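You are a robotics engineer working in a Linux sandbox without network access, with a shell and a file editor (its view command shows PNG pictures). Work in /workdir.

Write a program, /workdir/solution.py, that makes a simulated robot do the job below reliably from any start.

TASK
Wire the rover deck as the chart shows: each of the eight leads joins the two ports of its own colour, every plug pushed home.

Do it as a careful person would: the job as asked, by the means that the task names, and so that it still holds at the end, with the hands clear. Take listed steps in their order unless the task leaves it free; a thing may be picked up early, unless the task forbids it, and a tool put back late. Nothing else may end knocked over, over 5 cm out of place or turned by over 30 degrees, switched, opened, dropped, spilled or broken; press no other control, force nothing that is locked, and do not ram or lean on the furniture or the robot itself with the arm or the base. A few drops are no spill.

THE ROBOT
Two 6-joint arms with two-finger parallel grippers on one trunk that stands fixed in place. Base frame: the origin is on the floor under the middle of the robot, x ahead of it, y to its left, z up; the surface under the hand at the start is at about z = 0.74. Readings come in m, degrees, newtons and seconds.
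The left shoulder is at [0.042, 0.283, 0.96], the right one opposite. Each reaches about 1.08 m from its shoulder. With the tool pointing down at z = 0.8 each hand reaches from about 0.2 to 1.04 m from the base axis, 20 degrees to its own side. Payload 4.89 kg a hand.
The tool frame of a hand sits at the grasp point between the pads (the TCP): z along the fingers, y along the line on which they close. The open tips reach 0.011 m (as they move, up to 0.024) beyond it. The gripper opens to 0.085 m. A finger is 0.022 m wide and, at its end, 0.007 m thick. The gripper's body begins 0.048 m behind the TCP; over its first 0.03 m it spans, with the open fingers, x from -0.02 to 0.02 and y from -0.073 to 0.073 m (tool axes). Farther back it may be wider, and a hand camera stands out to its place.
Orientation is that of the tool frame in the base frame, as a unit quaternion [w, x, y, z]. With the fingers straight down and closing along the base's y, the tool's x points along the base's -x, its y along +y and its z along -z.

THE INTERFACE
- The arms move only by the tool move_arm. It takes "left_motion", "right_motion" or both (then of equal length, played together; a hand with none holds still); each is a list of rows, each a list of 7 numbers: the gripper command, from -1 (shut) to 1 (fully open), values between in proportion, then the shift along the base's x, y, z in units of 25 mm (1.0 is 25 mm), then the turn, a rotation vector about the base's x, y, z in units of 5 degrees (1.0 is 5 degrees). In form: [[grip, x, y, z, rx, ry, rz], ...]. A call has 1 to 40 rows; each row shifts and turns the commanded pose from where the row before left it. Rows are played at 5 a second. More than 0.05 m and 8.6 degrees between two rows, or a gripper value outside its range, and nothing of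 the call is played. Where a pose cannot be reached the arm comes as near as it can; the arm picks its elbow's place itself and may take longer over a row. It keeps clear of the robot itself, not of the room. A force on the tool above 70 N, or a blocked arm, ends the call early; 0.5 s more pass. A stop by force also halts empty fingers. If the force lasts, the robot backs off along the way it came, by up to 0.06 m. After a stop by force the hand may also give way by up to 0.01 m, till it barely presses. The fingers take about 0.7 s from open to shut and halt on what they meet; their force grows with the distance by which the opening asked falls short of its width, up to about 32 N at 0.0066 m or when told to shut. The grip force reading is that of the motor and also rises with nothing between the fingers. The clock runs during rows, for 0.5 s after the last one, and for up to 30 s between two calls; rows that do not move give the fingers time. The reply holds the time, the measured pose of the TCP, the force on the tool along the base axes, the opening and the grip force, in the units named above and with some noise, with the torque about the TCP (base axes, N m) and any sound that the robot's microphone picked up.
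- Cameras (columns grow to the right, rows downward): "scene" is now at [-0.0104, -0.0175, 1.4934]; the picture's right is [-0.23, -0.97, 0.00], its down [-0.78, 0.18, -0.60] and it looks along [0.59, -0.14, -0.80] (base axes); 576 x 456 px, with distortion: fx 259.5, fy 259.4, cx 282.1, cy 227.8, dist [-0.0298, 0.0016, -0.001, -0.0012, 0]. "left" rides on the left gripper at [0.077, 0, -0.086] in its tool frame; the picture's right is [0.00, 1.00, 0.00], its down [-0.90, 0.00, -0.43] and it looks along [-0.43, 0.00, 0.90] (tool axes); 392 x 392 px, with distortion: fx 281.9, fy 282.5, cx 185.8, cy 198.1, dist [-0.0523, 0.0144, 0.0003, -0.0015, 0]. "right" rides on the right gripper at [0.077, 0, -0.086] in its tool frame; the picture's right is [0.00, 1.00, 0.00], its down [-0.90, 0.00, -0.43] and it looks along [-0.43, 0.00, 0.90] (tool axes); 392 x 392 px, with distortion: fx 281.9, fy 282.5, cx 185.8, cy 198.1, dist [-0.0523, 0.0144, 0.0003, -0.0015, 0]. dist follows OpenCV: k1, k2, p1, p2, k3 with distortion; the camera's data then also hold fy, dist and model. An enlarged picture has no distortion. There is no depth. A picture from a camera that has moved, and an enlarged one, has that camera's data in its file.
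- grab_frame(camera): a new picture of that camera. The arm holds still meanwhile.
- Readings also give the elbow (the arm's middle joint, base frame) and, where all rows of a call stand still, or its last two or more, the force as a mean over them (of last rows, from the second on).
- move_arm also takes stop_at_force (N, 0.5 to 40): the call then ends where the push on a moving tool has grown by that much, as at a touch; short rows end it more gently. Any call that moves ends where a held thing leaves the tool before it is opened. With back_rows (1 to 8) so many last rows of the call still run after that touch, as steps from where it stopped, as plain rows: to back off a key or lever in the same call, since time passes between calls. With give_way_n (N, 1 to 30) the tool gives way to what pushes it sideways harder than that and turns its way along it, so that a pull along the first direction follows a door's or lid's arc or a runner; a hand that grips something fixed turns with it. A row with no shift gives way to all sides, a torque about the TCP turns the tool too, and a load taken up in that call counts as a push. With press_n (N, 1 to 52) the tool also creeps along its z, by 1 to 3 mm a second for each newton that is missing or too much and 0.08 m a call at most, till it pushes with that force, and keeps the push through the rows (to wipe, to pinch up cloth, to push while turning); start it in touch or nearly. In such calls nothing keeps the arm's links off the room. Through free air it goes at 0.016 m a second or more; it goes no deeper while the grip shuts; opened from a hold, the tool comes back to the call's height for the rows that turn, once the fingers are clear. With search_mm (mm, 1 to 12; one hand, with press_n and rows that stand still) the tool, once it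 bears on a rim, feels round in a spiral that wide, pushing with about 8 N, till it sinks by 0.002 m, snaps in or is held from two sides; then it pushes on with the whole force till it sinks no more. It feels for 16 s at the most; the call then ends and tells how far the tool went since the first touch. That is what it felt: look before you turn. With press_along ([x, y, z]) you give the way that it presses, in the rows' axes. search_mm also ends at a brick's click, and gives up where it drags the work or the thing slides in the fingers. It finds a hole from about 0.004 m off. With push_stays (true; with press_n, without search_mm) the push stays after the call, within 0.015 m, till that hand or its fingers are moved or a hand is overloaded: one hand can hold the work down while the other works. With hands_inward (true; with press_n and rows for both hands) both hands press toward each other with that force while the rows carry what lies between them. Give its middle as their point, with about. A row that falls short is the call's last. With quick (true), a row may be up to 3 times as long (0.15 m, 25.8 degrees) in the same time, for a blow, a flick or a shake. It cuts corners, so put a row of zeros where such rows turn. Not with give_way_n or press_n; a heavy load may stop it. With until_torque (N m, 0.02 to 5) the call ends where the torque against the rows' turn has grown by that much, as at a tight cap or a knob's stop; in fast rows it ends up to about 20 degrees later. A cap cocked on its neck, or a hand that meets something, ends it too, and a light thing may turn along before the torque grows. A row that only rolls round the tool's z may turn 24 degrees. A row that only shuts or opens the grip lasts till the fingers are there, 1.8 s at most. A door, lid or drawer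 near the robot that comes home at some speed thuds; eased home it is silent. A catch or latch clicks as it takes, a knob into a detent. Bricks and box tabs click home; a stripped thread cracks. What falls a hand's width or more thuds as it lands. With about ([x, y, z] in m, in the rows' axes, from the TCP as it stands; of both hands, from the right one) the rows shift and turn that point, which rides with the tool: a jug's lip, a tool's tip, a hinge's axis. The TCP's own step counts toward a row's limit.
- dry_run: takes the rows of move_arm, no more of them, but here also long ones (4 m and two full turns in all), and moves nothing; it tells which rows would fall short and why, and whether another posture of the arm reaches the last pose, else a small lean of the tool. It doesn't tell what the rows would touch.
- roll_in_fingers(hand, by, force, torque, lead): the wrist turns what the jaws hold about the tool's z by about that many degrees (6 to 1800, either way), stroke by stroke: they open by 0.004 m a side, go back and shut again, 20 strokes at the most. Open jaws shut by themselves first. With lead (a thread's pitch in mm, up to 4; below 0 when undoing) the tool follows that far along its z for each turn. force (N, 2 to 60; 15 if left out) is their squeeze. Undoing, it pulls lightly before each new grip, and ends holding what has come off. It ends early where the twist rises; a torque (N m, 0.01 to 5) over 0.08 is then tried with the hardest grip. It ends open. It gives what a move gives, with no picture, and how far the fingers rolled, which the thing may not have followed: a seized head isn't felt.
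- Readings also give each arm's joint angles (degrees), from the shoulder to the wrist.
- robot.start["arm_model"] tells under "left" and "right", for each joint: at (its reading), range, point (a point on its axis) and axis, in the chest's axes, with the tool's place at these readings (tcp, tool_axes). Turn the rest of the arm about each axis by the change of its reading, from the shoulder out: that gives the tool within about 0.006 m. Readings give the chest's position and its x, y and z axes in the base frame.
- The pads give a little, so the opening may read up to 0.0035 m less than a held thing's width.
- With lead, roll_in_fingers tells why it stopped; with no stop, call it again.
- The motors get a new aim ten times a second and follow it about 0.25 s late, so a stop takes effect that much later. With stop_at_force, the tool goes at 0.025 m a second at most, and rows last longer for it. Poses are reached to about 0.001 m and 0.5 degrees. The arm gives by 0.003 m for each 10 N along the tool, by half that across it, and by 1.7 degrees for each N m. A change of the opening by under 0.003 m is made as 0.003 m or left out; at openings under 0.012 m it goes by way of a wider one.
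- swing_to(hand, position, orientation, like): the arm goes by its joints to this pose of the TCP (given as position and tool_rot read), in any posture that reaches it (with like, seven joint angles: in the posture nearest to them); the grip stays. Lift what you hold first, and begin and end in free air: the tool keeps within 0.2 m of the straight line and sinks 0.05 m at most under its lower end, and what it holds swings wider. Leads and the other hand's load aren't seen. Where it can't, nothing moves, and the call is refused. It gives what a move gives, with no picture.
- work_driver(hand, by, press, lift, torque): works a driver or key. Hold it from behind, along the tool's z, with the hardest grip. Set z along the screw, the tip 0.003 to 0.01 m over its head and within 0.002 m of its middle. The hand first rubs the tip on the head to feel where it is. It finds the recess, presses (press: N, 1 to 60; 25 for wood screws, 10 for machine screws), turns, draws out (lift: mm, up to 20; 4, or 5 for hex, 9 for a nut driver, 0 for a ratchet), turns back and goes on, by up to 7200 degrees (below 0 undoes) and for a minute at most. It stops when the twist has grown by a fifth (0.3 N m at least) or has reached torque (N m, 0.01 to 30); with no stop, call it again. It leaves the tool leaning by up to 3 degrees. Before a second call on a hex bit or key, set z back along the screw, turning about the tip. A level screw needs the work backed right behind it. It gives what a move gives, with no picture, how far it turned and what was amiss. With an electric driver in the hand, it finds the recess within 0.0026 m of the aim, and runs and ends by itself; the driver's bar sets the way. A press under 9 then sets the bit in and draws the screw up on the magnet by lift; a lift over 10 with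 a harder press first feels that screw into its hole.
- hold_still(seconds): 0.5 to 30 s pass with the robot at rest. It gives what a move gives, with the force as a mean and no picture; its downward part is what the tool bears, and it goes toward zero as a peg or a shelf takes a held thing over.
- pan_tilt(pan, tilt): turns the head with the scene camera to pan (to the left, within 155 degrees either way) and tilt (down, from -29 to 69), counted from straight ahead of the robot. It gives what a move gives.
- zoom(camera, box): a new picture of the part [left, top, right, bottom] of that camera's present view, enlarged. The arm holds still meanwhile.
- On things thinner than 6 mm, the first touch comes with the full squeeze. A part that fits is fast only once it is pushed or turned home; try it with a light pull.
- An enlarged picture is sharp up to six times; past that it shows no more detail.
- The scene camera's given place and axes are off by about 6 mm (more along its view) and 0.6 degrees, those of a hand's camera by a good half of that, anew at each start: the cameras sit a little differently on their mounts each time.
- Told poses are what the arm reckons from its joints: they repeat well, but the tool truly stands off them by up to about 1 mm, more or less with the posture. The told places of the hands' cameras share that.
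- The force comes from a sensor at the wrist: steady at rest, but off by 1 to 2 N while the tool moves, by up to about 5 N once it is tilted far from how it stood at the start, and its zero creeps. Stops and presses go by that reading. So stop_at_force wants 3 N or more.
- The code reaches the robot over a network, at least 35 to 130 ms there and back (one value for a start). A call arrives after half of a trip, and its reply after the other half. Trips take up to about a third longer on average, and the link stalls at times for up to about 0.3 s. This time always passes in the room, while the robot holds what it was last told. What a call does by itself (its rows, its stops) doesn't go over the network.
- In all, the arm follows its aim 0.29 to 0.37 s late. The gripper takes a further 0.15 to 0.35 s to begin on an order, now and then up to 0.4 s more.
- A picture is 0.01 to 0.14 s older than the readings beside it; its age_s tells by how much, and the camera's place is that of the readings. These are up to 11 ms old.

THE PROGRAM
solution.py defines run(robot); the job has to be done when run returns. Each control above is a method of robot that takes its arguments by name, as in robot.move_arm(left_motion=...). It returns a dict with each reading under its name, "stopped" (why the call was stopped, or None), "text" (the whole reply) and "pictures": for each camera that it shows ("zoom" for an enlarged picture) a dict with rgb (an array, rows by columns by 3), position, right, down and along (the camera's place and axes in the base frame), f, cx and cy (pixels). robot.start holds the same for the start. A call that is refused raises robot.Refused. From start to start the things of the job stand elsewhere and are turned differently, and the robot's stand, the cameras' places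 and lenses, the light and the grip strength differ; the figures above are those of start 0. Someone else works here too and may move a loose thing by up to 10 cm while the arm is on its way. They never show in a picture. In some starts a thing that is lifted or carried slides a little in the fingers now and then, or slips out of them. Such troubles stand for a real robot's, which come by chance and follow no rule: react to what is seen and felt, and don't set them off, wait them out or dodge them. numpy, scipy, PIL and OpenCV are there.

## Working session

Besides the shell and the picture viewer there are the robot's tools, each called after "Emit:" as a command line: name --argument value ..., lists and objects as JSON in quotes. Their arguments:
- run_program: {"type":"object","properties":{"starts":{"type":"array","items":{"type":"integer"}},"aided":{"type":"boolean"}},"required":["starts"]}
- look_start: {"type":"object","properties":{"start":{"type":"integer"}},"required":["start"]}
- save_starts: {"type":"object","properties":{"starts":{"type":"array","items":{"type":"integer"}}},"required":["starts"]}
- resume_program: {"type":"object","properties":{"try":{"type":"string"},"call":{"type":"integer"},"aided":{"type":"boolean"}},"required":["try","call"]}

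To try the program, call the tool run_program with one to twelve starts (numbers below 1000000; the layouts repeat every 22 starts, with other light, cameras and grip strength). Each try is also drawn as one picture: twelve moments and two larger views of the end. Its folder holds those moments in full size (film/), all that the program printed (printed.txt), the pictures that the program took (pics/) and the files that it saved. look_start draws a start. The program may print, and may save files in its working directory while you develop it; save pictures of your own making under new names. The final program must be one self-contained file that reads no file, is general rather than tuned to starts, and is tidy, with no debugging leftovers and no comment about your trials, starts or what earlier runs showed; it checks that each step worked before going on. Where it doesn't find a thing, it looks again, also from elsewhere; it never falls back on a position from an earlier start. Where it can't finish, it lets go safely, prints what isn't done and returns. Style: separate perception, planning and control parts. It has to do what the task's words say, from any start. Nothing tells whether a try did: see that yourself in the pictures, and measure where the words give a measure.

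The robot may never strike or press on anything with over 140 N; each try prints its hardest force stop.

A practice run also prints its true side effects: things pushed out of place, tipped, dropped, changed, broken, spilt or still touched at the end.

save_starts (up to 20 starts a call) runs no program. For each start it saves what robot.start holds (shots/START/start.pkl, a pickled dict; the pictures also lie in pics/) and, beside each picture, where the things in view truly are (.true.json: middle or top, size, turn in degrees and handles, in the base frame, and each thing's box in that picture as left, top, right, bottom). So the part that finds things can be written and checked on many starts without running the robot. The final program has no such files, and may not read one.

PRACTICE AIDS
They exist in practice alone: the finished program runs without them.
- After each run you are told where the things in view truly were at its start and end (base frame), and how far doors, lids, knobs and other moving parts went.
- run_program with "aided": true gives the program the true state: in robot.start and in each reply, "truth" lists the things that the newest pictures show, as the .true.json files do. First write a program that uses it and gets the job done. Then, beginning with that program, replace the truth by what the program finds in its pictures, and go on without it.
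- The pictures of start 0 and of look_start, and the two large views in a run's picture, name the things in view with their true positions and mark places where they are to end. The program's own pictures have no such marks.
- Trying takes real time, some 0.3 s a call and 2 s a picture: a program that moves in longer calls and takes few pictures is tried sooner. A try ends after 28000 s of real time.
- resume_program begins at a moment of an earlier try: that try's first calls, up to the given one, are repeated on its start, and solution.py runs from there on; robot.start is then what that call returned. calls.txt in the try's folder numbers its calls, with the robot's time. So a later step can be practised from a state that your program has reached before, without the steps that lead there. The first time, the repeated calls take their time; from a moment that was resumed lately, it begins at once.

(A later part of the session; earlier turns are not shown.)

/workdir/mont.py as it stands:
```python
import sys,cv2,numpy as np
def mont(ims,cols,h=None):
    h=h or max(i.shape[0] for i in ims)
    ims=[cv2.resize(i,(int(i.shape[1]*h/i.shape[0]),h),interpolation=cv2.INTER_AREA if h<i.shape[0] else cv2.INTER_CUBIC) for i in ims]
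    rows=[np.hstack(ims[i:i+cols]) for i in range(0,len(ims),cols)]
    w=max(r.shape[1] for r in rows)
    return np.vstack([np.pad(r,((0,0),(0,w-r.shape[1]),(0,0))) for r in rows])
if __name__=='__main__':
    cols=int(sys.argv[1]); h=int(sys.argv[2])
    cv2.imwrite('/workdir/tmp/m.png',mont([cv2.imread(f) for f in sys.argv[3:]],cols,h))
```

```bash
cd /workdir && cat src/p2_perception.py
```

```text
# ======================================================================================
# Perception
# ======================================================================================

# hue, its tolerance below and above, least saturation
HUES = {"red": (2, 11, 11, 0.45), "orange": (25, 12, 14, 0.45), "yellow": (52, 12, 16, 0.38),
        "green": (133, 28, 22, 0.34), "blue": (211, 22, 11, 0.36),
        "purple": (283, 22, 24, 0.30), "pink": (338, 28, 13, 0.17)}


class View:
    """A picture with its camera: the pose's axes are the picture's right, down and along."""

    def __init__(self, picture, mount_error=np.zeros(6), gains=np.ones(3)):
        self.picture = picture
        self.told = Pose(np.array(picture["position"], float), Rotation.from_matrix(
            np.c_[picture["right"], picture["down"], picture["along"]]).as_matrix())
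        self.pose = self.told.nudged(mount_error)
        self.f = picture["f"]
        self.centre = np.array([picture["cx"], picture["cy"]])
        self.raw = np.asarray(picture["rgb"], np.float32) / 255
        self.rgb = self.raw * np.float32(gains)

    def project(self, points):
        local = self.pose.inv(points)
        return self.centre + self.f * local[..., :2] / np.maximum(local[..., 2:], 1e-3)

    def rays(self, pixels):
        flat = (np.asarray(pixels, float) - self.centre) / self.f
        return np.concatenate([flat, np.ones_like(flat[..., :1])], -1) @ self.pose.R.T

    def on_level(self, pixels, z):
        rays = self.rays(pixels)
        return self.pose.p + rays * ((z - self.pose.p[2]) / rays[..., 2])[..., None]

    def scale(self, point):
        """Pixels for each metre at that point."""
        return self.f / max(self.pose.inv(point)[2], 0.03)

    def shows(self, points):
        pixels = self.project(points)
        return np.all((pixels >= 0) & (pixels <= np.array(self.raw.shape[1::-1]) - 1), -1)


def sample(image, pixels, outside=0.0):
    """The image's values at those (column, row) places."""
    if image.ndim == 3:
        return np.stack([sample(image[..., i], pixels, outside) for i in range(3)], -1)
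    return ndimage.map_coordinates(image, [pixels[..., 1], pixels[..., 0]], order=1, cval=outside)


def grey_gains(view, table_points):
    """The channel gains that make the table grey."""
    points = table_points[view.shows(table_points)]
    if len(points) < 10:
        return np.ones(3)
    colours = sample(view.raw, view.project(points)) + 1e-3
    level = colours.mean(1)
    usable = (level >= np.percentile(level, 30)) & (colours.max(1) < 0.98)
    colours = colours[usable] if usable.sum() >= 10 else colours
    return 1 / np.median(colours / colours.mean(1, keepdims=True), 0)


def table_around(deck):
    beside = np.r_[-320:-190:15, 200:330:15]
    return deck(grid(np.arange(-70, 230, 15), beside, [0]) * MM)


def colour_score(view, colour, near):
    """How well each pixel fits a lead's colour, from 0 to 1, for things about as far as near."""
    scale = view.scale(near)
    smooth = cv2.GaussianBlur(view.rgb, (0, 0), float(np.clip(0.25 * MM * scale, 0.5, 1.5)))
    hue, saturation, value = cv2.split(cv2.cvtColor(smooth, cv2.COLOR_RGB2HSV))
    if colour == "white":
        light = smooth.min(2)
        size = int(np.clip(45 * MM * scale, 9, 251)) | 1
        around = cv2.medianBlur(np.uint8(np.clip(light * 200, 0, 255)), size) / np.float32(200)
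        return (ramp(light / (around + 0.02), 1.08, 1.28) * ramp(saturation, 0.30, 0.18)
                * ramp(light, 0.25, 0.40))
    middle, below, above, least = HUES[colour]
    off = wrap(hue - middle)
    return (ramp(off, -below - 3, -below + 3) * ramp(off, above + 3, above - 3)
            * ramp(saturation, least - 0.08, least + 0.08) * ramp(value, 0.06, 0.14))


def search_deck(view):
    """The deck's rough pose in an overview, and the share of its ports that show there."""
    middle = np.array([0.55, 0.0, TABLE_Z])
    step = 4 * MM
    xs, ys = np.arange(0.05, 1.1, step), np.arange(-0.7, 0.7, step)
    pixels = view.project(grid(xs, ys, [TABLE_Z + DECK_MIDDLE[2]]))
    maps = {}
    for colour in PORTS:
        seen = sample(colour_score(view, colour, middle), pixels).reshape(len(xs), len(ys))
        maps[colour] = np.maximum(ndimage.uniform_filter(seen, 5)
                                  - ndimage.uniform_filter(seen, 13), 0)
    best = (-1.0, None)
    for yaw in np.arange(-45, 46, 1.5):
        total = 0
        for colour, index in ALL_PORTS:
            cells = np.round(turn(Z, yaw) @ port_place(colour, index) / step).astype(int)
            total = total + np.roll(maps[colour], -cells[:2], (0, 1))
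        i, j = np.unravel_index(np.argmax(total), total.shape)
        if total[i, j] > best[0]:
            best = (total[i, j], Pose(np.array([xs[i], ys[j], TABLE_Z]), turn(Z, yaw)))
    return best[1], best[0] / len(ALL_PORTS)


def find_disc(view, colour, expected, reach):
    """The middle of a port's coloured disc within reach of where it is expected, or None."""
    if not view.shows(expected):
        return None
    score = colour_score(view, colour, expected) * view.rgb.max(2)
    shifts = np.arange(-reach, reach + 1e-9, 1 * MM)
    centres = expected + grid(shifts, shifts, [0])
    rim = ring(1.0, 48)
    inside, outside = (sample(score, view.project(centres[:, None] + rim * (PORT_RADIUS + d)))
                       for d in (-1.5 * MM, 2 * MM))
    centre = centres[np.argmax((inside - outside).mean(1))]
    radii = PORT_RADIUS + np.linspace(-4, 4, 65) * MM
    pixels = view.project(centre + rim[:, None] * radii[:, None])
    profile = sample(view.rgb, pixels)
    change = np.linalg.norm(ndimage.gaussian_filter1d(profile, 4, axis=1, order=1), axis=-1)
    coloured = sample(score, pixels[:, 8]) > 0.08
    edge = (centre + rim * radii[change.argmax(1), None])[coloured, :2]
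    if len(edge) < 24:
        return None
    fit = least_squares(lambda c: np.r_[np.linalg.norm(edge - c[:2], axis=1) - c[2],
                                        c[2] - PORT_RADIUS] / MM,
                        np.r_[centre[:2], PORT_RADIUS], loss="cauchy", f_scale=0.3, x_scale=MM)
    if np.sum(np.abs(fit.fun) < 0.6) < 26 or abs(fit.x[2] - PORT_RADIUS) > 1.2 * MM:
        return None
    return np.r_[fit.x[:2], expected[2]]


def sight_ports(view, deck, reach=10 * MM):
    """The ports that show in a view, as pairs of their place on the deck and their pixel."""
    places = [(colour, port_place(colour, index)) for colour, index in ALL_PORTS]
    found = [(place, find_disc(view, colour, deck(place), reach)) for colour, place in places]
    return [(place, view.project(disc)) for place, disc in found if disc is not None]


def fit_deck(views, deck, mount_error, mount_spread):
    """Fits the deck's pose and the camera's place on its mount to the ports in some views.

    Returns both, or None if too few ports fit.
    """
    sightings = [(view, np.array([place for place, _ in ports]), np.array([px for _, px in ports]))
                 for view in views for ports in [sight_ports(view, deck)] if len(ports) >= 3]
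    if len(sightings) < max(1, len(views) - 1):
        return None
    spread = np.r_[np.full(3, mount_spread), np.full(3, 2 * mount_spread)]

    def deck_at(x):
        return deck.nudged(np.r_[x[6:9], 0, 0, x[9]])

    def misses(x):
        out = []
        for view, places, pixels in sightings:
            local = view.told.nudged(x[:6]).inv(deck_at(x)(places))
            out.append((view.centre + view.f * local[:, :2] / local[:, 2:] - pixels).ravel())
        return np.concatenate(out)

    def residuals(x):
        miss = misses(x) / 0.4
        return np.r_[miss / (1 + (miss / 3) ** 2) ** 0.25, (x[:6] - mount_error) / spread,
                     (deck_at(x).p[2] - TABLE_Z) / (3 * MM)]

    x = least_squares(residuals, np.r_[mount_error, np.zeros(4)], x_scale=MM).x
    trace("fit_deck", [len(s[1]) for s in sightings], np.median(np.abs(misses(x))), x[:3] / MM, np.degrees(x[3:6]), deck_at(x).p / MM, heading(deck_at(x).R[:, 0]))
    return (deck_at(x), x[:6]) if np.median(np.abs(misses(x))) < 1.2 else None


class PlugEvidence:
    """What a view shows of one colour; known things of that colour are left out of account."""

    def __init__(self, view, colour, near, known=()):
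        self.view = view
        self.score = np.float32(colour_score(view, colour, near))
        self.heeded = np.ones_like(self.score)
        for points in known:
            outline = cv2.convexHull(np.int32(np.clip(view.project(points), -5000, 5000).round()))
            cv2.fillConvexPoly(self.heeded, outline, 0.0)
        self.signed = (2 * self.score - 1) * self.heeded

    def blobs(self, near):
        """Pixels where the colour lies as thick as on a plug's body, the thickest first."""
        scale = self.view.scale(near)
        own = self.score * self.heeded
        thick = cv2.GaussianBlur(own, (0, 0), 4 * MM * scale)
        thick -= 0.7 * cv2.blur(own, (int(45 * MM * scale),) * 2)
        peaks = (thick == ndimage.maximum_filter(thick, int(20 * MM * scale))) & (thick > 0.33)
        rows, columns = np.nonzero(peaks)
        return np.c_[columns, rows][np.argsort(-thick[rows, columns])]


def lying(yaw, pitch=0.0):
    """The axes of a plug that points along that heading, pitch below the level."""
    return turn(Z, yaw) @ turn(Y, 90 + pitch) @ turn(Z, 180)


def plug_parts(kind):
    """Points whose hulls are the plug's body and its cable sleeve."""
    rounding = 1.5 * MM
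    corners = grid([-1, 1], [-1, 1], [-1, 1]) * (
        np.array([kind.thickness / 2, kind.width / 2, BODY_HALF]) - rounding)
    bulges = unit(grid([0, 1], [0, 1], [0, 1])[1:].astype(float)) * rounding
    body = (corners[:, None] + np.sign(corners)[:, None] * bulges).reshape(-1, 3)
    sleeve = np.r_[ring(kind.sleeve_radii[0], 12, -BODY_HALF),
                   ring(kind.sleeve_radii[1], 12, SLEEVE_END)]
    return body, sleeve


def plug_outline(kind, pose, view):
    """Points of the plug (its own frame) on its outline in a view, and the outline's normals."""
    parts = plug_parts(kind)
    flats = [np.float32(view.project(pose(part))) for part in parts]
    hulls = [cv2.convexHull(flat, returnPoints=False).ravel() for flat in flats]
    spacing = 1.2 * MM * view.scale(pose.p)
    points, normals = [], []
    for own, other in ((0, 1), (1, 0)):
        loop = np.r_[hulls[own], hulls[own][0]]
        corners, sides = parts[own][loop], np.diff(flats[own][loop], axis=0)
        way = np.r_[0, np.cumsum(np.linalg.norm(sides, axis=1))]
        steps = np.arange(spacing / 2, way[-1], spacing)
        spots = np.stack([np.interp(steps, way, corners[:, i]) for i in range(3)], -1)
        along = unit(sides[np.searchsorted(way, steps) - 1])
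        cover = flats[other][hulls[other]]
        free = np.array([cv2.pointPolygonTest(cover, (float(u), float(v)), True) < -spacing / 2
                         for u, v in view.project(pose(spots))], bool)
        free &= spots[:, 2] > SLEEVE_END + 0.5 * MM
        points.append(spots[free])
        normals.append(np.c_[along[:, 1], -along[:, 0]][free])
    return np.concatenate(points), np.concatenate(normals)


def match_outline(kind, pose, evidence, reach):
    """Seeks the colour's edge across the outline: points, normals, edge pixels and weights."""
    view = evidence.view
    points, normals = plug_outline(kind, pose, view)
    scale = view.scale(pose.p)
    step, gap = 0.15 * MM, 9
    offsets = np.arange(-int(reach / step) - gap, int(reach / step) + gap + 1) * step
    lines = view.project(pose(points))[:, None] + normals[:, None] * (offsets * scale)[:, None]
    score = ndimage.uniform_filter1d(sample(evidence.score, lines), 7, axis=1)
    heeded = sample(evidence.heeded, lines)
    drop = np.maximum(score[:, :-2 * gap] - score[:, 2 * gap:], 0) * heeded[:, :-2 * gap]
    change = np.linalg.norm(ndimage.gaussian_filter1d(
        sample(view.rgb, lines), 2, axis=1, order=1), axis=-1)[:, gap:-gap]
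    nearness = np.exp(-0.5 * (offsets[gap:-gap] / reach) ** 2)
    best = np.argmax(drop * np.sqrt(change) * nearness, axis=1)
    each = np.arange(len(points))
    return points, normals, lines[each, best + gap], drop[each, best]


def fit_plug(kind, start, evidences, spread, reaches=(4, 3, 2, 1.5, 1)):
    """Fits a plug's pose to its outlines. Spread (m, degrees) tells how far start is trusted.

    Returns the pose and the share of the outline that lies on the colour's edge.
    """
    spread = np.r_[spread[:3], np.radians(spread[3:])]
    step = np.zeros(6)
    for reach in reaches:
        pose = start.nudged(step)
        matches = [(e.view, e.view.scale(pose.p), *match_outline(kind, pose, e, reach * MM))
                   for e in evidences]
        strength = np.concatenate([match[-1] for match in matches])

        def misses(trial):
            moved = start.nudged(trial)
            return np.concatenate([np.sum((view.project(moved(points)) - edge) * normals, 1) / scale
                                   for view, scale, points, normals, edge, _ in matches])

        for _ in range(3):
            miss = misses(step)
            slopes = np.stack([(misses(step + 1e-5 * d) - miss) / 1e-5 for d in np.eye(6)], 1)
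            weight = strength / (1 + (miss / (0.3 * reach * MM)) ** 2) / (0.5 * MM) ** 2
            step = step - np.linalg.solve(slopes.T * weight @ slopes + np.diag(spread ** -2.0),
                                          slopes.T * weight @ miss + step / spread ** 2)
    on_edge = (np.abs(misses(step)) < 0.8 * MM) & (strength > 0.3)
    return start.nudged(step), float(np.mean(on_edge)) if len(on_edge) else 0.0


def guess_plug(kind, centres, evidences):
    """The pose, about one of the given middles, that best covers the colour in all the views."""
    body = grid([0], np.array([-1, 0, 1]) * (kind.width / 2 - 2.5 * MM), np.arange(-10, 11, 5) * MM)
    sleeve = grid([0], [-1.5 * MM, 0, 1.5 * MM], np.arange(-26, -14, 3) * MM)
    beside = grid([0], np.array([-1, 1]) * (kind.width / 2 + 4 * MM), np.arange(-22, 15, 6) * MM)
    ahead = grid([0], [-3 * MM, 0, 3 * MM], np.array([18, 22, 26]) * MM)
    points = np.r_[body, sleeve, beside, ahead]
    signs = np.r_[np.ones(len(body) + len(sleeve)), -np.ones(len(beside) + len(ahead))]
    turns = np.array([lying(yaw, pitch) for pitch in (0, 25, 50, -25) for yaw in range(0, 360, 10)])
    spots = centres[:, None, None] + points @ turns.transpose(0, 2, 1)
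    total = sum(sample(e.signed, e.view.project(spots)) @ signs for e in evidences)
    i, j = np.unravel_index(np.argmax(total), total.shape)
    return Pose(centres[i], turns[j]), total[i, j] / (len(signs) * len(evidences))


def locate_plug(kind, near, evidences):
    """The pose of a loose plug seen from several places, and how well it fits."""
    first = evidences[0]
    levels = TABLE_Z + np.arange(4, 110, 3) * MM
    found = []
    for pixel in first.blobs(near)[:3]:
        guess, _ = guess_plug(kind, first.view.on_level(pixel, levels), evidences)
        for roll in (0, 45, -45, 90) if kind.flat else (0, 30, -30):
            pose, quality = fit_plug(kind, Pose(guess.p, guess.R @ turn(Z, roll)), evidences,
                                     (8 * MM, 8 * MM, 8 * MM, 20, 20, 10))
            found.append((quality - 0.03 * (roll != 0), pose))
    quality, pose = max(found, key=lambda entry: entry[0], default=(0.0, None))
    return pose, quality
```

```bash
cd /workdir && cat src/p3_planning.py src/p4_control.py src/dev.py
```

```text
# ======================================================================================
# Planning
# ======================================================================================

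OUTWARD = {"left": 1.0, "right": -1.0}
FINGERTIP = 24 * MM * Z             # in the tool's frame, with the fingers nearly shut


def arm_posture(side, tool):
    """The heading of the arm's plane, the wrist's roll and the arm's stretch at a tool pose."""
    wrist = tool.p - 0.242 * tool.axis - np.array([0.06, 0.42 * OUTWARD[side], 0.96])
    offset = np.degrees(np.arcsin(min(1.0, 0.134 / np.hypot(*wrist[:2]))))
    plane = heading(wrist) + OUTWARD[side] * offset
    across = turn(Z, plane) @ Y
    link = unit(np.cross(across, tool.axis))
    roll = np.degrees(np.arctan2(link @ tool.R[:, 1], link @ tool.R[:, 0]))
    forearm_end = wrist + 0.1 * link
    return plane, roll, np.linalg.norm(forearm_end - (forearm_end @ across) * across)


def tool_angles(side, tool):
    """Yaw, lean and side lean of the tool, the yaw counted the way the wrist can get there."""
    yaw, lean, side_lean = Rotation.from_matrix(tool.R @ DOWN).as_euler("ZYX", degrees=True)
    plane, roll, _ = arm_posture(side, tool)
    return np.array([plane + roll + wrap(yaw - plane - roll), lean, side_lean])


def tool_axes(yaw, lean=0.0, side_lean=0.0):
    return Rotation.from_euler("ZYX", [yaw, lean, side_lean], degrees=True).as_matrix() @ DOWN


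def path_between(side, start, goal, stride, turn_stride):
    """Tool poses that take the fingertips straight to the goal, in steps no longer than asked."""
    angles = [tool_angles(side, pose) for pose in (start, goal)]
    tips = [pose(FINGERTIP) for pose in (start, goal)]
    swing = np.linalg.norm(angles[1] - angles[0])
    way = np.linalg.norm(tips[1] - tips[0])
    count = int(np.ceil(max(way / stride, swing / turn_stride, 1)))
    while True:
        poses = [start]
        for share in np.arange(1, count + 1) / count:
            axes = tool_axes(*(angles[0] + share * (angles[1] - angles[0])))
            poses.append(Pose(tips[0] + share * (tips[1] - tips[0]) - axes @ FINGERTIP, axes))
        if all(np.degrees(Rotation.from_matrix(b.R @ a.R.T).magnitude()) < 8.5
               for a, b in zip(poses, poses[1:])):
            return poses[1:]
        count += 1


def viewpoint(mount, target, distance, yaw=0.0, slant=0.0, side_slant=0.0):
    """The tool pose from which the hand's camera looks at a target, slant off the vertical."""
    axes = tool_axes(yaw, 25.5 + slant, side_slant)
    return Pose(target - distance * (axes @ mount.axis) - axes @ mount.p, axes)


# ======================================================================================
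# Control
# ======================================================================================

FULL_OPENING = 0.085
ROWS_PER_SECOND = 5


class Trouble(Exception):
    """A step did not work."""


class Camera:
    """One of the robot's cameras, with what has been learnt about its mount and its colours."""

    def __init__(self, robot, name):
        self.robot, self.name = robot, name
        self.whole = View(robot.grab_frame(camera=name)["pictures"][name])
        self.mount_error = np.zeros(6)
        self.gains = np.ones(3)

    def view(self, box=None):
        height, width = self.whole.raw.shape[:2]
        box = [0, 0, width, height] if box is None else [int(round(edge)) for edge in box]
        return self.corrected(self.robot.zoom(camera=self.name, box=box)["pictures"]["zoom"])

    def corrected(self, picture):
        return View(picture, self.mount_error, self.gains)

    def close_view(self, local_point, radius):
        """An enlarged view of what lies within radius of a point in the camera's frame."""
        size = np.array(self.whole.raw.shape[1::-1])
        depth = max(local_point[2], 0.03)
        half = np.clip(radius * self.whole.f / depth, size.min() / 12, size.min() / 2)
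        middle = np.clip(self.whole.centre + self.whole.f * local_point[:2] / depth,
                         half, size - half)
        return self.view(np.r_[middle - half, middle + half])


class Arm:
    """One arm with its gripper and its camera."""

    def __init__(self, robot, side):
        self.robot, self.side = robot, side
        self.reading = robot.hold_still(seconds=0.5)
        self.camera = Camera(robot, side)
        self.mount = self.pose.inv @ self.camera.whole.told
        self.opening = FULL_OPENING

    @property
    def pose(self):
        w, x, y, z = self.reading[f"{self.side}_tool_rot"]
        return Pose(np.array(self.reading[f"{self.side}_position"], float),
                    Rotation.from_quat([x, y, z, w]).as_matrix())

    @property
    def width(self):
        return self.reading[f"{self.side}_gripper_width"]

    @property
    def force(self):
        return np.array(self.reading[f"{self.side}_wrist_force"], float)

    def look_at(self, point, radius):
        eye = (self.pose @ self.mount).nudged(self.camera.mount_error)
        return self.camera.close_view(eye.inv(point), radius)

    def tool_in(self, view):
        """Where the tool stood when that view was taken."""
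        return view.told @ self.mount.inv

    def play(self, steps, **options):
        """Plays steps (shift, rotation vector in degrees); returns why it stopped, or None."""
        grip = float(np.clip(2 * self.opening / FULL_OPENING - 1, -1, 1))
        rows = [[grip, *map(float, step[:3] / 0.025), *map(float, step[3:] / 5)] for step in steps]
        for first in range(0, len(rows), 40):
            self.reading = self.robot.move_arm(
                **{f"{self.side}_motion": rows[first:first + 40]}, **options)
            trace_move(self, len(rows), options)
            if self.reading["stopped"]:
                break
        return self.reading["stopped"]

    def move(self, *goals, speed=0.2, turn_speed=40.0, settle=0, **options):
        """Goes through the goals; returns why it stopped early, or None."""
        poses = [self.pose]
        for goal in goals:
            poses += path_between(self.side, poses[-1], goal, speed / ROWS_PER_SECOND,
                                  turn_speed / ROWS_PER_SECOND)
        steps = [np.r_[b.p - a.p, np.degrees(Rotation.from_matrix(b.R @ a.R.T).as_rotvec())]
                 for a, b in zip(poses, poses[1:])]
        return self.play(steps + [np.zeros(6)] * settle, **options)

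    def grip(self, opening):
        self.opening = opening
        self.play([np.zeros(6)] * 2)


import pickle, time
np.set_printoptions(precision=2, suppress=True, linewidth=200)
_LOG = open('log.txt', 'w'); _SAVED = {}; _T0 = time.time(); _N = [0]
def trace(*a):
    print('[%d]' % _N[0], *[round(float(v), 3) if isinstance(v, (float, np.floating)) else v for v in a], file=_LOG, flush=True)
def trace_move(arm, n, options):
    r = arm.reading
    extra = [v for k, v in r.items() if k == 'heard' or 'went' in k]
    trace('   mv', arm.side[0], r['t'], n, (arm.pose.p / MM).round(1), tool_angles(arm.side, arm.pose).round(0), 'F', arm.force, 'w', round(arm.width / MM, 1), ''.join(k[0] for k in options), extra or '', (r['stopped'] or '').replace('stopped in ', '').replace('the force on the tool changed by as much as was asked', 'FORCE').split('; the comm')[0][:110])
def keep(name, view, **more):
    pic = dict(view.picture); pic['rgb'] = np.asarray(pic['rgb'])
    _SAVED['%03d_%s' % (_N[0], name)] = dict(pic, pose=(view.pose.p, view.pose.R), gains=view.rgb.sum((0, 1)) / view.raw.sum((0, 1)), **{k: ((v.p, v.R) if isinstance(v, Pose) else v) for k, v in more.items()})
def dump():
    trace('real time', time.time() - _T0, 'cpu', time.process_time()); pickle.dump(_SAVED, open('saved.pkl', 'wb'))
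class Counted:
    def __init__(s, r): s._r = r; s.start = r.start; s.Refused = r.Refused
    def __getattr__(s, k):
        def f(**kw):
            _N[0] += 1
            return getattr(s._r, k)(**kw)
        return f
def plug_str(pose, deck):
    l = deck.inv @ pose
    return '%s yaw %.0f pitch %.0f roll %.0f' % ((l.p / MM).round(1), heading(l.axis), -np.degrees(np.arcsin(l.axis[2])), np.degrees(np.arctan2(l.R[2, 1], l.R[2, 0])))
```

```bash
cd /workdir && cat src/e2.py; cat show.py
```

```text
def run(robot):
    try: exp(Counted(robot))
    finally: dump()
def exp(robot):
    scene = Camera(robot, 'scene'); v = scene.view()
    scene.gains = grey_gains(v, grid(np.arange(.35,.8,.02), np.arange(-.5,.4,.02), [TABLE_Z])); v = scene.corrected(v.picture)
    deck, q = search_deck(v); trace(deck.p / MM, heading(deck.R[:, 0]), q)
    L, R = Arm(robot, 'left'), Arm(robot, 'right')
    L.move(Pose(np.array([0.4, 0.5, 1.05]), DOWN))
    for arm in (R, L):
        o = OUTWARD[arm.side]; views = []
        for yaw, slant in ((0, -30), (-75 * o, -15), (60 * o, -5)):
            arm.move(viewpoint(arm.mount, deck(DECK_MIDDLE + [0, 0.03 * o, 0]), 0.31, yaw, slant), settle=2)
            views.append(arm.camera.view())
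        arm.camera.gains = grey_gains(views[0], table_around(deck))
        arm.deck, arm.camera.mount_error = fit_deck([arm.camera.corrected(v.picture) for v in views], deck, np.zeros(6), 4 * MM)
        arm.move(Pose(np.array([0.4, 0.5 * o, 1.05]), DOWN))
    def find(colour, near):
        ev = []
        known = [deck(port_place(colour, i)) + ring(15 * MM, 16) for i in (0, 1)]
        for s in (-12, 12):
            arm.move(viewpoint(arm.mount, near, 0.33, 0, -5, s), settle=1)
            if s < 0:
                v = arm.camera.view(); keep('ov', v); P = v.on_level(PlugEvidence(v, colour, near, known).blobs(near), 0.746); trace([deck.inv(p).round(3) / MM for p in P])
                P = P[abs(deck.inv(P)[:, 1]) > 0.185]
                near = P[np.argmin(np.linalg.norm(P - near, axis=1))]
            ev.append(PlugEvidence(arm.look_at(near, 0.05), colour, near, known))
        pose, q = locate_plug(KINDS[colour], near, ev); trace(colour, plug_str(pose, deck), q)
        keep('find', ev[0].view, plug=pose, colour=colour)
        return pose
    def inhand(colour, held, name):
        v = arm.look_at(arm.pose(held.p), 0.033); tool = arm.tool_in(v)
        pose, q = fit_plug(KINDS[colour], tool @ held, [PlugEvidence(v, colour, tool.p)], (4 * MM, 1 * MM, 4 * MM, 1, 20, 2), (5,4,3,2,1.5,1,1))
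        keep(name, v, plug=pose, colour=colour); h = tool.inv @ pose
        trace(name, h.p / MM, 'a', np.degrees(np.arctan2(h.axis[0], h.axis[2])), q); return h
    def insert(colour, i, held, yaw=0):
        kind = KINDS[colour]; port = deck(port_place(colour, i))
        seat = Pose(port + BODY_HALF * Z, deck.R @ tool_axes(yaw)); T = seat @ held.inv
        arm.move(T.shifted(0.09 * Z - 0.04 * X), speed=0.1); arm.move(T.shifted((kind.pin_length + 0.008) * Z), speed=0.08, settle=2, stop_at_force=10)
        v = arm.look_at(port + 0.018 * Z, 0.033); tool = arm.tool_in(v)
        pose = tool @ held
        disc = find_disc(v, colour, port, 5 * MM); keep('over', v, plug=pose, colour=colour)
        if disc is None: disc = port
        sh = disc - pose(kind.tip); trace('shift', sh / MM)
        arm.move(arm.pose.shifted(sh + 0.002 * Z), speed=0.03)
        arm.move(arm.pose.shifted(-(kind.pin_length + 0.01) * Z), speed=0.01, stop_at_force=18)
        trace('gap', ((arm.pose @ held)(BODY_HALF * Z) - port) / MM)
        if 'heard' not in arm.reading:
            arm.move(arm.pose.shifted(0.004 * Z))
            arm.play([np.zeros(6)] * 5, press_n=24, press_along=[0, 0, -1], search_mm=4)
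            trace('gap', ((arm.pose @ held)(BODY_HALF * Z) - port) / MM)
        inhand(colour, held, 'in')
        arm.grip(kind.width + 0.009); arm.move(arm.pose.shifted(-0.02 * arm.pose.axis), arm.pose.shifted(-0.03 * arm.pose.axis + 0.13 * Z), speed=0.1)
    for arm, colour, near, squeeze, i, yaw in ((L, 'yellow', [0.321, 0.326], 3, 0, -50), (L, 'orange', [0.311, 0.366], 99, 1, -50), (R, 'purple', [0.3, -0.21], 0, 0, 180), (R, 'white', [0.42, -0.17], 2, 1, 60)):
        deck = arm.deck; kind = KINDS[colour]; o = OUTWARD[arm.side]
        plug = find(colour, np.r_[near, 0.746]); plug = Pose(np.r_[plug.p[:2], deck.p[2] + kind.thickness / 2], lying(heading(plug.axis)))
        arm.opening = kind.width + 0.012
        if squeeze == 0:
            Rt = tool_axes(heading(plug.axis) - 180, 50); c = plug.p - 3.5 * MM * plug.axis; c[2] = deck.p[2] + 1.2 * MM; T = Pose(c - Rt @ [-0.011, 0, 0.024], Rt)
        else:
            T = Pose(np.r_[(plug.p - 1.5 * MM * plug.axis)[:2], deck.p[2] + 0.0252], tool_axes(heading(plug.axis) - 180))
        arm.move(T.shifted(0.05 * Z), T.shifted(0.01 * Z), speed=0.15); arm.move(T, stop_at_force=5, settle=1); arm.grip(max(0, kind.width - squeeze * MM) if squeeze else 0)
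        trace('grip', arm.reading[arm.side + '_grip_force'])
        held = arm.pose.inv @ plug; trace('held', held.p / MM)
        arm.move(T.shifted(0.1 * Z), speed=0.1)
        if squeeze:
            inhand(colour, held, 'held')
            Rt = deck.R @ tool_axes(-90 * o, 25); edge = deck([0.042, 0.175 * o, 0.032])
            at = lambda x, z: Pose(edge - Rt @ [x * MM, 0, z * MM], Rt)
            arm.move(at(-14, 80), at(-14, 28), speed=0.1, settle=1)
            for z in (18, 12, 6, 0, -4):
                if arm.move(at(-14, z), speed=0.015, stop_at_force=30): break
            keep('sc', arm.look_at(arm.pose(held.p), 0.033))
            arm.move(at(-24, 0), at(-24, 0).shifted(0.09 * Z), speed=0.08)
            held = held.turned(turn(Y, -52), np.array([3, 0, 19.2]) * MM); trace('guess', held.p / MM)
            held = inhand(colour, held, 'pivoted')
            other = R if arm is L else L
            P = Pose(np.r_[deck([0.1, 0.2 * o, 0])[:2], 0.95], tool_axes(0, 0)); arm.move(P)
            other.move(viewpoint(other.mount, P.p, 0.4, 90 * o, -88), settle=1); keep('sc', other.look_at(P(held.p), 0.04), plug=arm.pose @ held, colour=colour)
            other.move(Pose(np.array([0.4, -0.5 * o, 1.05]), DOWN))
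        insert(colour, i, held, yaw)
        if colour == 'orange': arm.move(Pose(np.array([0.4, 0.5 * o, 1.05]), DOWN))
import sys,pickle,cv2,glob,re,os
os.chdir('/workdir/tmp'); sys.path.insert(0,'/workdir')
from mont import mont
from lib import *
def load(run): return pickle.load(open(glob.glob(f'/workdir/runs/{run}*/saved.pkl')[0],'rb'))
def mkview(e):
    v=View(e,gains=e['gains']); v.pose=Pose(*e['pose']); return v
def draw(n,e,plug=None):
    im=e['rgb'][...,::-1].copy()
    plug=plug or (Pose(*e['plug']) if e.get('plug') is not None else None)
    if plug is not None:
        v=mkview(e); pts,_=plug_outline(KINDS[e['colour']],plug,v)
        for u in v.project(plug(np.r_[pts,[KINDS[e['colour']].tip]])): cv2.circle(im,(int(u[0]*8),int(u[1]*8)),8,(255,255,0),-1,cv2.LINE_AA,3)
    cv2.putText(im,n,(5,22),0,0.75,(0,0,0),4); cv2.putText(im,n,(5,22),0,0.75,(0,255,255),2); return im
if __name__=='__main__':
    d=load(sys.argv[1]); pat=sys.argv[4] if len(sys.argv)>4 else ''
    lo,hi=(int(sys.argv[5]),int(sys.argv[6])) if len(sys.argv)>5 else (0,1e9)
    ims=[draw(n,d[n]) for n in d if re.search(pat,n) and lo<=int(n.split('_')[0])<=hi]
    cv2.imwrite('/workdir/tmp/m.png',mont(ims,int(sys.argv[2]),int(sys.argv[3])))
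```

View /workdir/start0/pics/000_scene.png

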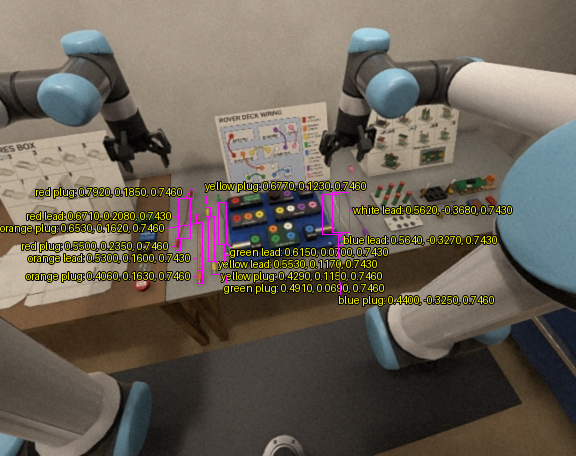

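```bash
cd /workdir && ls runs runs/010* runs/010*/film | head -60; cat runs/010*/log.txt | head -150 | cut -c1-220; cat mont.py; ls shots/0 shots/0/pics
```

```text
runs:
002_start1
003_start0
004_start0
005_start0
006_start0
007_start8
008_start8
010_start30

runs/010_start30:
calls.txt
film
film.png
log.txt
pics
printed.txt
saved.pkl
solution.py

runs/010_start30/film:
00_0s.png
01_14s.png
02_30s.png
03_48s.png
04_67s.png
05_86s.png
06_105s.png
07_120s.png
08_153s.png
09_185s.png
10_211s.png
11_242s.png
[2] [378.  76. 740.] 0.0 0.661
[7]    mv l 4.5 6 [ 399.4  499.6 1049.3] [ 0. -0.  0.] F [0.2 0.2 0.1] w 85.3   
[8]    mv r 6.8 8 [390.1  44.5 983.7] [-0. -4.  0.] F [-0.1 -0.5  0.2] w 85.3   
[10]    mv r 9.9 12 [457.1  27.  996.2] [75. 10.  0.] F [0.4 0.  0.4] w 85.3   
[12]    mv r 14.5 19 [469.6  31.9 996.5] [-60.  21.  -0.] F [-0.5  0.3 -0.6] w 85.3   
[13] fit_deck [15, 15, 16] 0.029 [-1.75  0.89 -1.43] [-0.21  0.08  0.04] [370.75  75.41 739.73] -0.043
[14]    mv r 19.1 14 [ 399.4 -499.  1049.7] [-0. -0.  0.] F [0.3 0.2 0.3] w 85.3   
[15]    mv l 22.2 12 [390.9 105.9 982.9] [ 0. -4.  0.] F [-0.2  0.6  0. ] w 85.3   
[17]    mv l 25.3 12 [456.9 125.7 994.9] [-75.  10.  -0.] F [0.2 0.5 0.1] w 85.3   
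[19]    mv l 29.9 19 [469.3 118.3 994.6] [60. 21. -0.] F [ 0.  -0.5 -0.6] w 85.3   
[20] fit_deck [15, 15, 16] 0.039 [-0.4   1.44 -3.  ] [ 0.26 -0.04 -0.06] [371.36  75.03 741.65] 0.013
[21]    mv l 33.5 10 [ 400.1  500.5 1050.5] [ 0. -0. -0.] F [-0.5 -0.1  0.3] w 85.3   
[22]    mv l 35.4 6 [332.7 369.3 962.1] [  0.  21. -12.] F [ 1.2 -0.6 -1. ] w 85.3   
[23] [array([-51., 252.,   4.]), array([183., 250.,   4.]), array([  1., 133.,   4.])]
[25]    mv l 37.0 4 [331.8 282.5 963.2] [-0. 20. 12.] F [0.5 0.5 0. ] w 85.3   
[26] yellow [-49.4 252.3   4.5] yaw 180 pitch 2 roll -0 1.0
[27]    mv l 39.5 8 [322.9 327.5 777.2] [-0.  0. -0.] F [0.3 0.4 0.4] w 24.1   
[28]    mv l 40.8 2 [323.8 327.6 766.7] [-0.  0. -0.] F [-0.2  0.1  0.6] w 24.1 s  
[29]    mv l 42.3 2 [323.6 327.6 766.5] [-0. -0. -0.] F [ 0.  -0.1  0.4] w 11.9   
[29] grip 14.2
[29] held [ 1.84 -0.3  18.84]
[30]    mv l 44.2 6 [323.3 326.7 866.3] [-1.  0.  0.] F [-0.3 -0.6 -0.8] w 11.9   
[31] held [ 1.47  0.35 17.27] a 113.379 0.83
[32]    mv l 48.2 16 [413.6 250.5 805.6] [-90.  25.  -0.] F [-0.2  1.8  1.6] w 11.9   
[33]    mv l 49.7 4 [413.8 254.3 798.3] [-90.  25.  -0.] F [-0.1 -0.8  7.9] w 11.9 s  
[34]    mv l 51.0 3 [413.2 258.  790.2] [-90.  25.   0.] F [ 0.6 -0.1  8.5] w 11.9 s  
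[35]    mv l 52.1 2 [413.4 260.7 785.2] [-90.  25.   0.] F [-0.2  1.4  7.7] w 11.9 s  
[36]    mv l 53.2 2 [413.4 262.7 779. ] [-90.  25.  -0.] F [0.2 1.1 6.9] w 11.9 s  
[37]    mv l 54.3 2 [413.5 265.  776.1] [-90.  25.  -0.] F [1.2 4.4 9.3] w 11.9 s  
[39]    mv l 56.4 7 [412.1 272.  871.6] [-90.  25.   0.] F [-0.5  2.2  0.3] w 11.9   
[39] guess [ 2.57 -0.3  18.07]
[40] pivoted [ 2.23  0.51 19.64] a 48.077 1.0
[41]    mv l 59.6 12 [471.9 274.4 949.9] [ 0.  0. -0.] F [-0.5 -0.4 -0.9] w 11.9   
[42]    mv r 63.3 15 [472.3 -14.1 992.9] [ 90. -62.  -0.] F [-1.3  0.4  0. ] w 85.3   
[44]    mv r 66.9 14 [ 400.2 -500.4 1050.4] [-0. -0.  0.] F [ 0.5 -0.1  0.1] w 85.3   
[45]    mv l 69.7 9 [430.3 144.9 913.7] [-50. -48.   0.] F [-2.9  0.2  1.7] w 11.9   
[46]    mv l 74.1 8 [470.3 145.1 840.4] [-49. -48.  -0.] F [-3.2 -0.2  1.6] w 11.9 s  
[47] shift [ 0.07  1.14 -8.62]
[48]    mv l 75.3 2 [470.6 145.7 834.2] [-49. -48.  -0.] F [-2.6 -0.3  2. ] w 11.9   
[49]    mv l 77.2 10 [470.5 146.5 830.1] [-49. -49.  -0.] F [-2.6 -0.1  0.6] w 11.9 s  row 7 (left hand): FORCE
[49] gap [0.17 1.59 6.78]
[50]    mv l 78.1 1 [470.3 145.9 834.4] [-49. -48.  -0.] F [-3.4  0.   1.2] w 11.9   
[51]    mv l 86.3 5 [472.7 143.6 818.4] [-50. -51.  -0.] F [-3.  -0.7  2.9] w 11.9 pps [[0.0027, -0.0027, -0.0097], 'snap'] row 5 (left hand): it sank and bears again, or is held from two sides
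[51] gap [ 2.93 -2.11 -4.44]
[52] in [ 4.68  0.49 12.87] a 49.464 0.699
[53]    mv l 87.9 2 [472.7 143.6 818.4] [-50. -51.  -0.] F [-2.9  0.3  1.7] w 21.2   
[54]    mv l 90.2 8 [458.9 161.2 967.2] [-50. -50.  -0.] F [-2.9  0.1  1.6] w 21.2   
[55]    mv l 93.2 12 [321.7 408.9 963.3] [ -0.  20. -12.] F [ 0.8 -1.  -1. ] w 21.2   
[56] [array([-62., 291.,   4.]), array([174., 286.,   4.]), array([-69., 446.,   4.])]
[58]    mv l 95.1 5 [321.5 321.7 962.5] [ 0. 20. 12.] F [1.3 1.  0.1] w 21.2   
[59] orange [-60.4 291.6   4.7] yaw 179 pitch 2 roll -0 1.0
[60]    mv l 97.4 8 [312.8 367.1 809.6] [-1.  0. -0.] F [ 0.  -0.1  0.1] w 24.5   
[61]    mv l 98.3 3 [312.6 367.1 809.6] [-1.  0. -0.] F [ 0.1 -0.3  0. ] w 24.5 s  
[62]    mv l 100.0 2 [312.6 367.1 809.6] [-1.  0. -0.] F [-0.2 -0.2 -0.2] w 0.0   
[62] grip 24.2
[62] held [ 1.15 -0.49 61.96]
[63]    mv l 101.3 3 [312.1 366.  866.6] [-1. -0. -0.] F [-0.1 -0.1  0.3] w 0.0   
[64] held [ 6.1  -1.14 64.31] a 93.554 0.156
[65]    mv l 105.2 16 [413.1 250.8 805.2] [-90.  25.  -0.] F [-0.1  1.7  1.7] w 0.0   
[66]    mv l 106.8 4 [413.3 255.2 795.8] [-90.  25.   0.] F [0.6 1.7 1.3] w 0.0 s  
[67]    mv l 107.8 2 [413.3 257.9 790.3] [-90.  25.  -0.] F [0.  1.7 1.4] w 0.0 s  
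[68]    mv l 108.9 2 [414.1 259.9 785.1] [-90.  25.  -0.] F [0.3 1.7 0.7] w 0.0 s  
[69]    mv l 110.2 3 [413.  262.8 780.2] [-90.  25.  -0.] F [-0.3  1.3  1.1] w 0.0 s  
[70]    mv l 111.4 2 [412.5 264.5 775.2] [-90.  25.   0.] F [0.  1.3 1.4] w 0.0 s  
[72]    mv l 113.6 7 [413.6 271.7 874.1] [-90.  25.   0.] F [-0.4  1.4  0.6] w 0.0   
[72] guess [-31.84  -0.49  44.07]
[73] pivoted [-31.84  -0.49  44.07] a 37.542 0.0
[74]    mv l 116.8 12 [472.2 275.4 950. ] [-0.  0. -0.] F [-0.2  0.2  0. ] w 0.0   
[75]    mv r 120.5 15 [471.9 -14.3 992.7] [ 91. -62.  -1.] F [-1.5  0.   0.1] w 85.3   
[77]    mv r 124.0 14 [ 400.1 -499.5 1050.5] [-0. -0.  0.] F [ 0.5 -0.3 -0.6] w 85.3   
[78]    mv l 126.8 10 [332.1 141.7 915. ] [-50. -37.   0.] F [-1.9 -0.5  1.3] w 0.0   
[79]    mv l 127.6 8 [333.4 141.6 913.8] [-50. -37.  -0.] F [-2.1 -0.2  0.9] w 0.0 s  
[80] shift [ 39.59  -0.11 -80.83]
[81]    mv l 128.6 15 [333.3 141.6 913.9] [-50. -37.  -0.] F [-1.9 -0.1  1.1] w 0.0   
[82]    mv l 131.3 10 [333.3 141.6 913.9] [-50. -37.  -0.] F [-2.1 -0.4  1.5] w 0.0 s  
[82] gap [-38.82   0.48  89.65]
[83]    mv l 132.2 1 [333.2 141.7 917.1] [-50. -37.  -0.] F [-2.4 -0.2  0.9] w 0.0   
[84]    mv l 144.9 5 [333.1 141.6 911.8] [-50. -37.  -0.] F [-2.5 -0.5  1.1] w 0.0 pps  
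[84] gap [-39.02   0.48  87.55]
[85] in [-31.84  -0.49  44.07] a 37.542 0.0
[86]    mv l 146.7 2 [333.1 141.6 911.8] [-50. -37.  -0.] F [-2.3 -0.3  1.2] w 20.9   
[87]    mv l 147.6 8 [333.1 141.6 911.8] [-50. -37.  -0.] F [-2.2 -0.8  1.4] w 20.9   
[88]    mv l 150.3 10 [ 399.8  499.9 1050.7] [ 0. -0. -0.] F [-0.4 -0.6  0.6] w 20.9   
[89]    mv r 153.0 10 [ 312.  -167.1  964. ] [  0.  20. -12.] F [ 1.  -0.5  0.1] w 85.3   
[90] [array([ -67., -306.,    6.]), array([ 171., -308.,    6.])]
[92]    mv r 154.6 4 [ 315.5 -275.7  964.1] [-0. 21. 12.] F [-0.3 -0.2 -0.6] w 85.3   
[93] purple [ -64.9 -306.6    3.8] yaw -180 pitch 3 roll 5 1.0
[94]    mv r 156.9 7 [ 320.3 -231.   775.1] [ 0. 50. -0.] F [ 0.3 -0.5  0.3] w 29.2   
[95]    mv r 158.2 2 [ 320.2 -231.   764.8] [ 0. 50. -0.] F [-0.1 -0.6  0.2] w 29.2 s  
[96]    mv r 159.7 2 [ 320.2 -231.   764.8] [ 0. 50. -0.] F [ 0.2 -0.5  0.3] w 17.3   
[96] grip 32.2
[96] held [-6.4  -0.05 24.39]
[97]    mv r 161.4 5 [ 320.3 -231.1  864.4] [-0. 50.  0.] F [ 0.4 -0.4 -0.6] w 17.3   
[98]    mv r 167.5 26 [458.7 -19.3 913.5] [180. -40.  -1.] F [ 0.5 -0.5 -0.4] w 17.3   
[99]    mv r 172.0 8 [500.3 -18.  839.9] [180. -40.  -0.] F [ 0.4 -0.4  0. ] w 17.3 s  
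[100] shift [-2.55 -2.23 -7.71]
[101]    mv r 173.2 2 [498.3 -20.5 834.8] [180. -40.  -0.] F [ 0.2 -0.5 -0.3] w 17.3   
[102]    mv r 175.8 10 [498.6 -19.6 824.6] [180. -40.  -0.] F [2.1 0.1 1.2] w 17.3 s ['snap'] row 10 (right hand): FORCE
[102] gap [-0.73 -0.61  1.35]
[103] in [ 3.77  0.8  15.42] a 29.419 0.892
[104]    mv r 177.4 2 [497.7 -20.8 824.6] [180. -40.  -0.] F [ 0.7 -0.5 -0.1] w 25.9   
[105]    mv r 179.7 8 [517.  -21.1 977.6] [180. -40.  -1.] F [ 0.4 -0.7 -0.7] w 25.9   
[106]    mv r 185.3 25 [ 431.5 -126.1  964.5] [ -0.  20. -11.] F [ 0.9 -0.3  0. ] w 25.9   
[107] [array([ -32., -403.,    6.]), array([  13., -403.,    6.]), array([270., -79.,   6.]), array([ -10., -102.,    6.]), array([ 269., -506.,    6.]), array([  57., -230.,    6.]), array([  -9., -127.,    6.]), array(
[109]    mv r 187.0 4 [ 439.8 -199.3  963.7] [ 0. 21. 12.] F [ 0.3  0.1 -0.3] w 25.9   
[110] white [  57.8 -230.5    3.8] yaw -176 pitch 2 roll -2 0.806
[111]    mv r 189.6 8 [ 429.3 -155.3  775.6] [ 4. -0.  0.] F [-0.8 -1.   5.2] w 22.7   
[112]    mv r 190.6 2 [ 429.6 -155.5  775.8] [4. 0. 1.] F [ 0.6 -1.1  2. ] w 22.7 s  row 1 (right hand): FORCE
[113]    mv r 192.1 2 [ 429.6 -155.6  775.1] [ 4. -0.  0.] F [ 0.4 -0.6  0. ] w 11.2   
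[113] grip 3.5
[113] held [ 1.2   0.47 29.37]
[114]    mv r 194.0 5 [ 430.  -155.5  865.4] [ 4. -0.  0.] F [ 0.2 -0.3 -0.1] w 11.2   
[115] held [-3.09  0.52 28.18] a 87.409 0.217
[116]    mv r 198.0 16 [413.5 -99.1 806.3] [90. 25. -0.] F [ 1.6 -0.4 11.5] w 11.9   
[117]    mv r 200.3 5 [ 412.1 -106.4  792.3] [90. 25.  0.] F [ 1.7 -5.9  7. ] w 11.9 s  
[118]    mv r 201.4 2 [ 412.4 -106.6  791.5] [90. 25. -0.] F [-1.1 -5.8 16.4] w 11.9 s  
[119]    mv r 203.3 3 [ 413.5 -109.2  782.7] [90. 25. -0.] F [ 1.3 -2.1 14.5] w 11.9 s  
[120]    mv r 204.6 3 [ 413.  -110.6  778.6] [90. 25.  0.] F [ 3.7  2.1 16.6] w 11.9 s  
[121]    mv r 205.7 2 [ 414.3 -112.5  776.7] [90. 25.  1.] F [ 6.9  5.3 23.9] w 11.9 s  
[123]    mv r 207.9 7 [ 409.3 -124.8  863.3] [90. 25. -1.] F [ 1.2 -0.6 -0.2] w 11.9   
[123] guess [-6.12  0.47 24.05]
[124] pivoted [-6.42  1.22 36.64] a 48.108 1.0
[125]    mv r 211.1 12 [ 471.1 -124.4  950. ] [ 0. -0.  0.] F [ 0.6  0.  -0.4] w 11.9   
[126]    mv l 214.8 15 [470.1 163.  992. ] [-90. -62.   0.] F [-1.2 -0.5  1. ] w 20.9   
[128]    mv l 218.3 14 [ 399.9  500.3 1050.3] [-0. -0. -0.] F [-0.2 -0.2  0.2] w 20.9   
[129]    mv r 221.0 10 [350.3  21.8 916.8] [ 58. -48.   1.] F [-0.6  0.  -0.1] w 11.9   
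[130]    mv r 225.3 7 [389.   20.7 848. ] [ 57. -48.   2.] F [-1.   0.5 -0.1] w 11.9 s  
[131] shift [ 0.42  1.12 -7.15]
[132]    mv r 226.3 1 [390.   22.1 843. ] [ 57. -48.   2.] F [-1.2  0.5  0.3] w 11.9   
[133]    mv r 229.6 13 [389.2  21.1 823.7] [ 58. -49.   2.] F [-0.9 -2.7 10.3] w 11.9 s  
[133] gap [-0.27 -0.13 -2.29]
[134]    mv r 230.5 1 [390.  22. 824.] [ 58. -48.   2.] F [-1.4 -0.4  1.7] w 11.9   
[135]    mv r 237.4 5 [389.4  18.  818. ] [ 58. -51.   2.] F [-1.1  0.6  1.8] w 11.9 pps [[-0.0004, -0.0039, -0.0057]] row 5 (right hand): it sank and bears again, or is held from two sides
[135] gap [ 0.36 -1.94 -6.6 ]
[136] in [-10.84   1.45  33.56] a 57.109 0.151
[137]    mv r 239.0 2 [389.4  18.  818. ] [ 58. -51.   2.] F [-0.9  0.6  0.3] w 21.6   
[138]    mv r 241.5 9 [377.5  -2.4 967.1] [ 58. -51.   2.] F [-0.7  0.7 -0.6] w 21.6   
[138] real time 229.061 cpu 4.577
import sys,cv2,numpy as np
def mont(ims,cols,h=None):
    h=h or max(i.shape[0] for i in ims)
    ims=[cv2.resize(i,(int(i.shape[1]*h/i.shape[0]),h),interpolation=cv2.INTER_AREA if h<i.shape[0] else cv2.INTER_CUBIC) for i in ims]
    rows=[np.hstack(ims[i:i+cols]) for i in range(0,len(ims),cols)]
    w=max(r.shape[1] for r in rows)
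    return np.vstack([np.pad(r,((0,0),(0,w-r.shape[1]),(0,0))) for r in rows])
if __name__=='__main__':
    cols=int(sys.argv[1]); h=int(sys.argv[2])
    cv2.imwrite('/workdir/tmp/m.png',mont([cv2.imread(f) for f in sys.argv[3:]],cols,h))
shots/0:
pics
start.pkl

shots/0/pics:
000_left.json
000_left.png
000_left.true.json
000_right.json
000_right.png
000_right.true.json
000_scene.json
000_scene.png
000_scene.true.json
```

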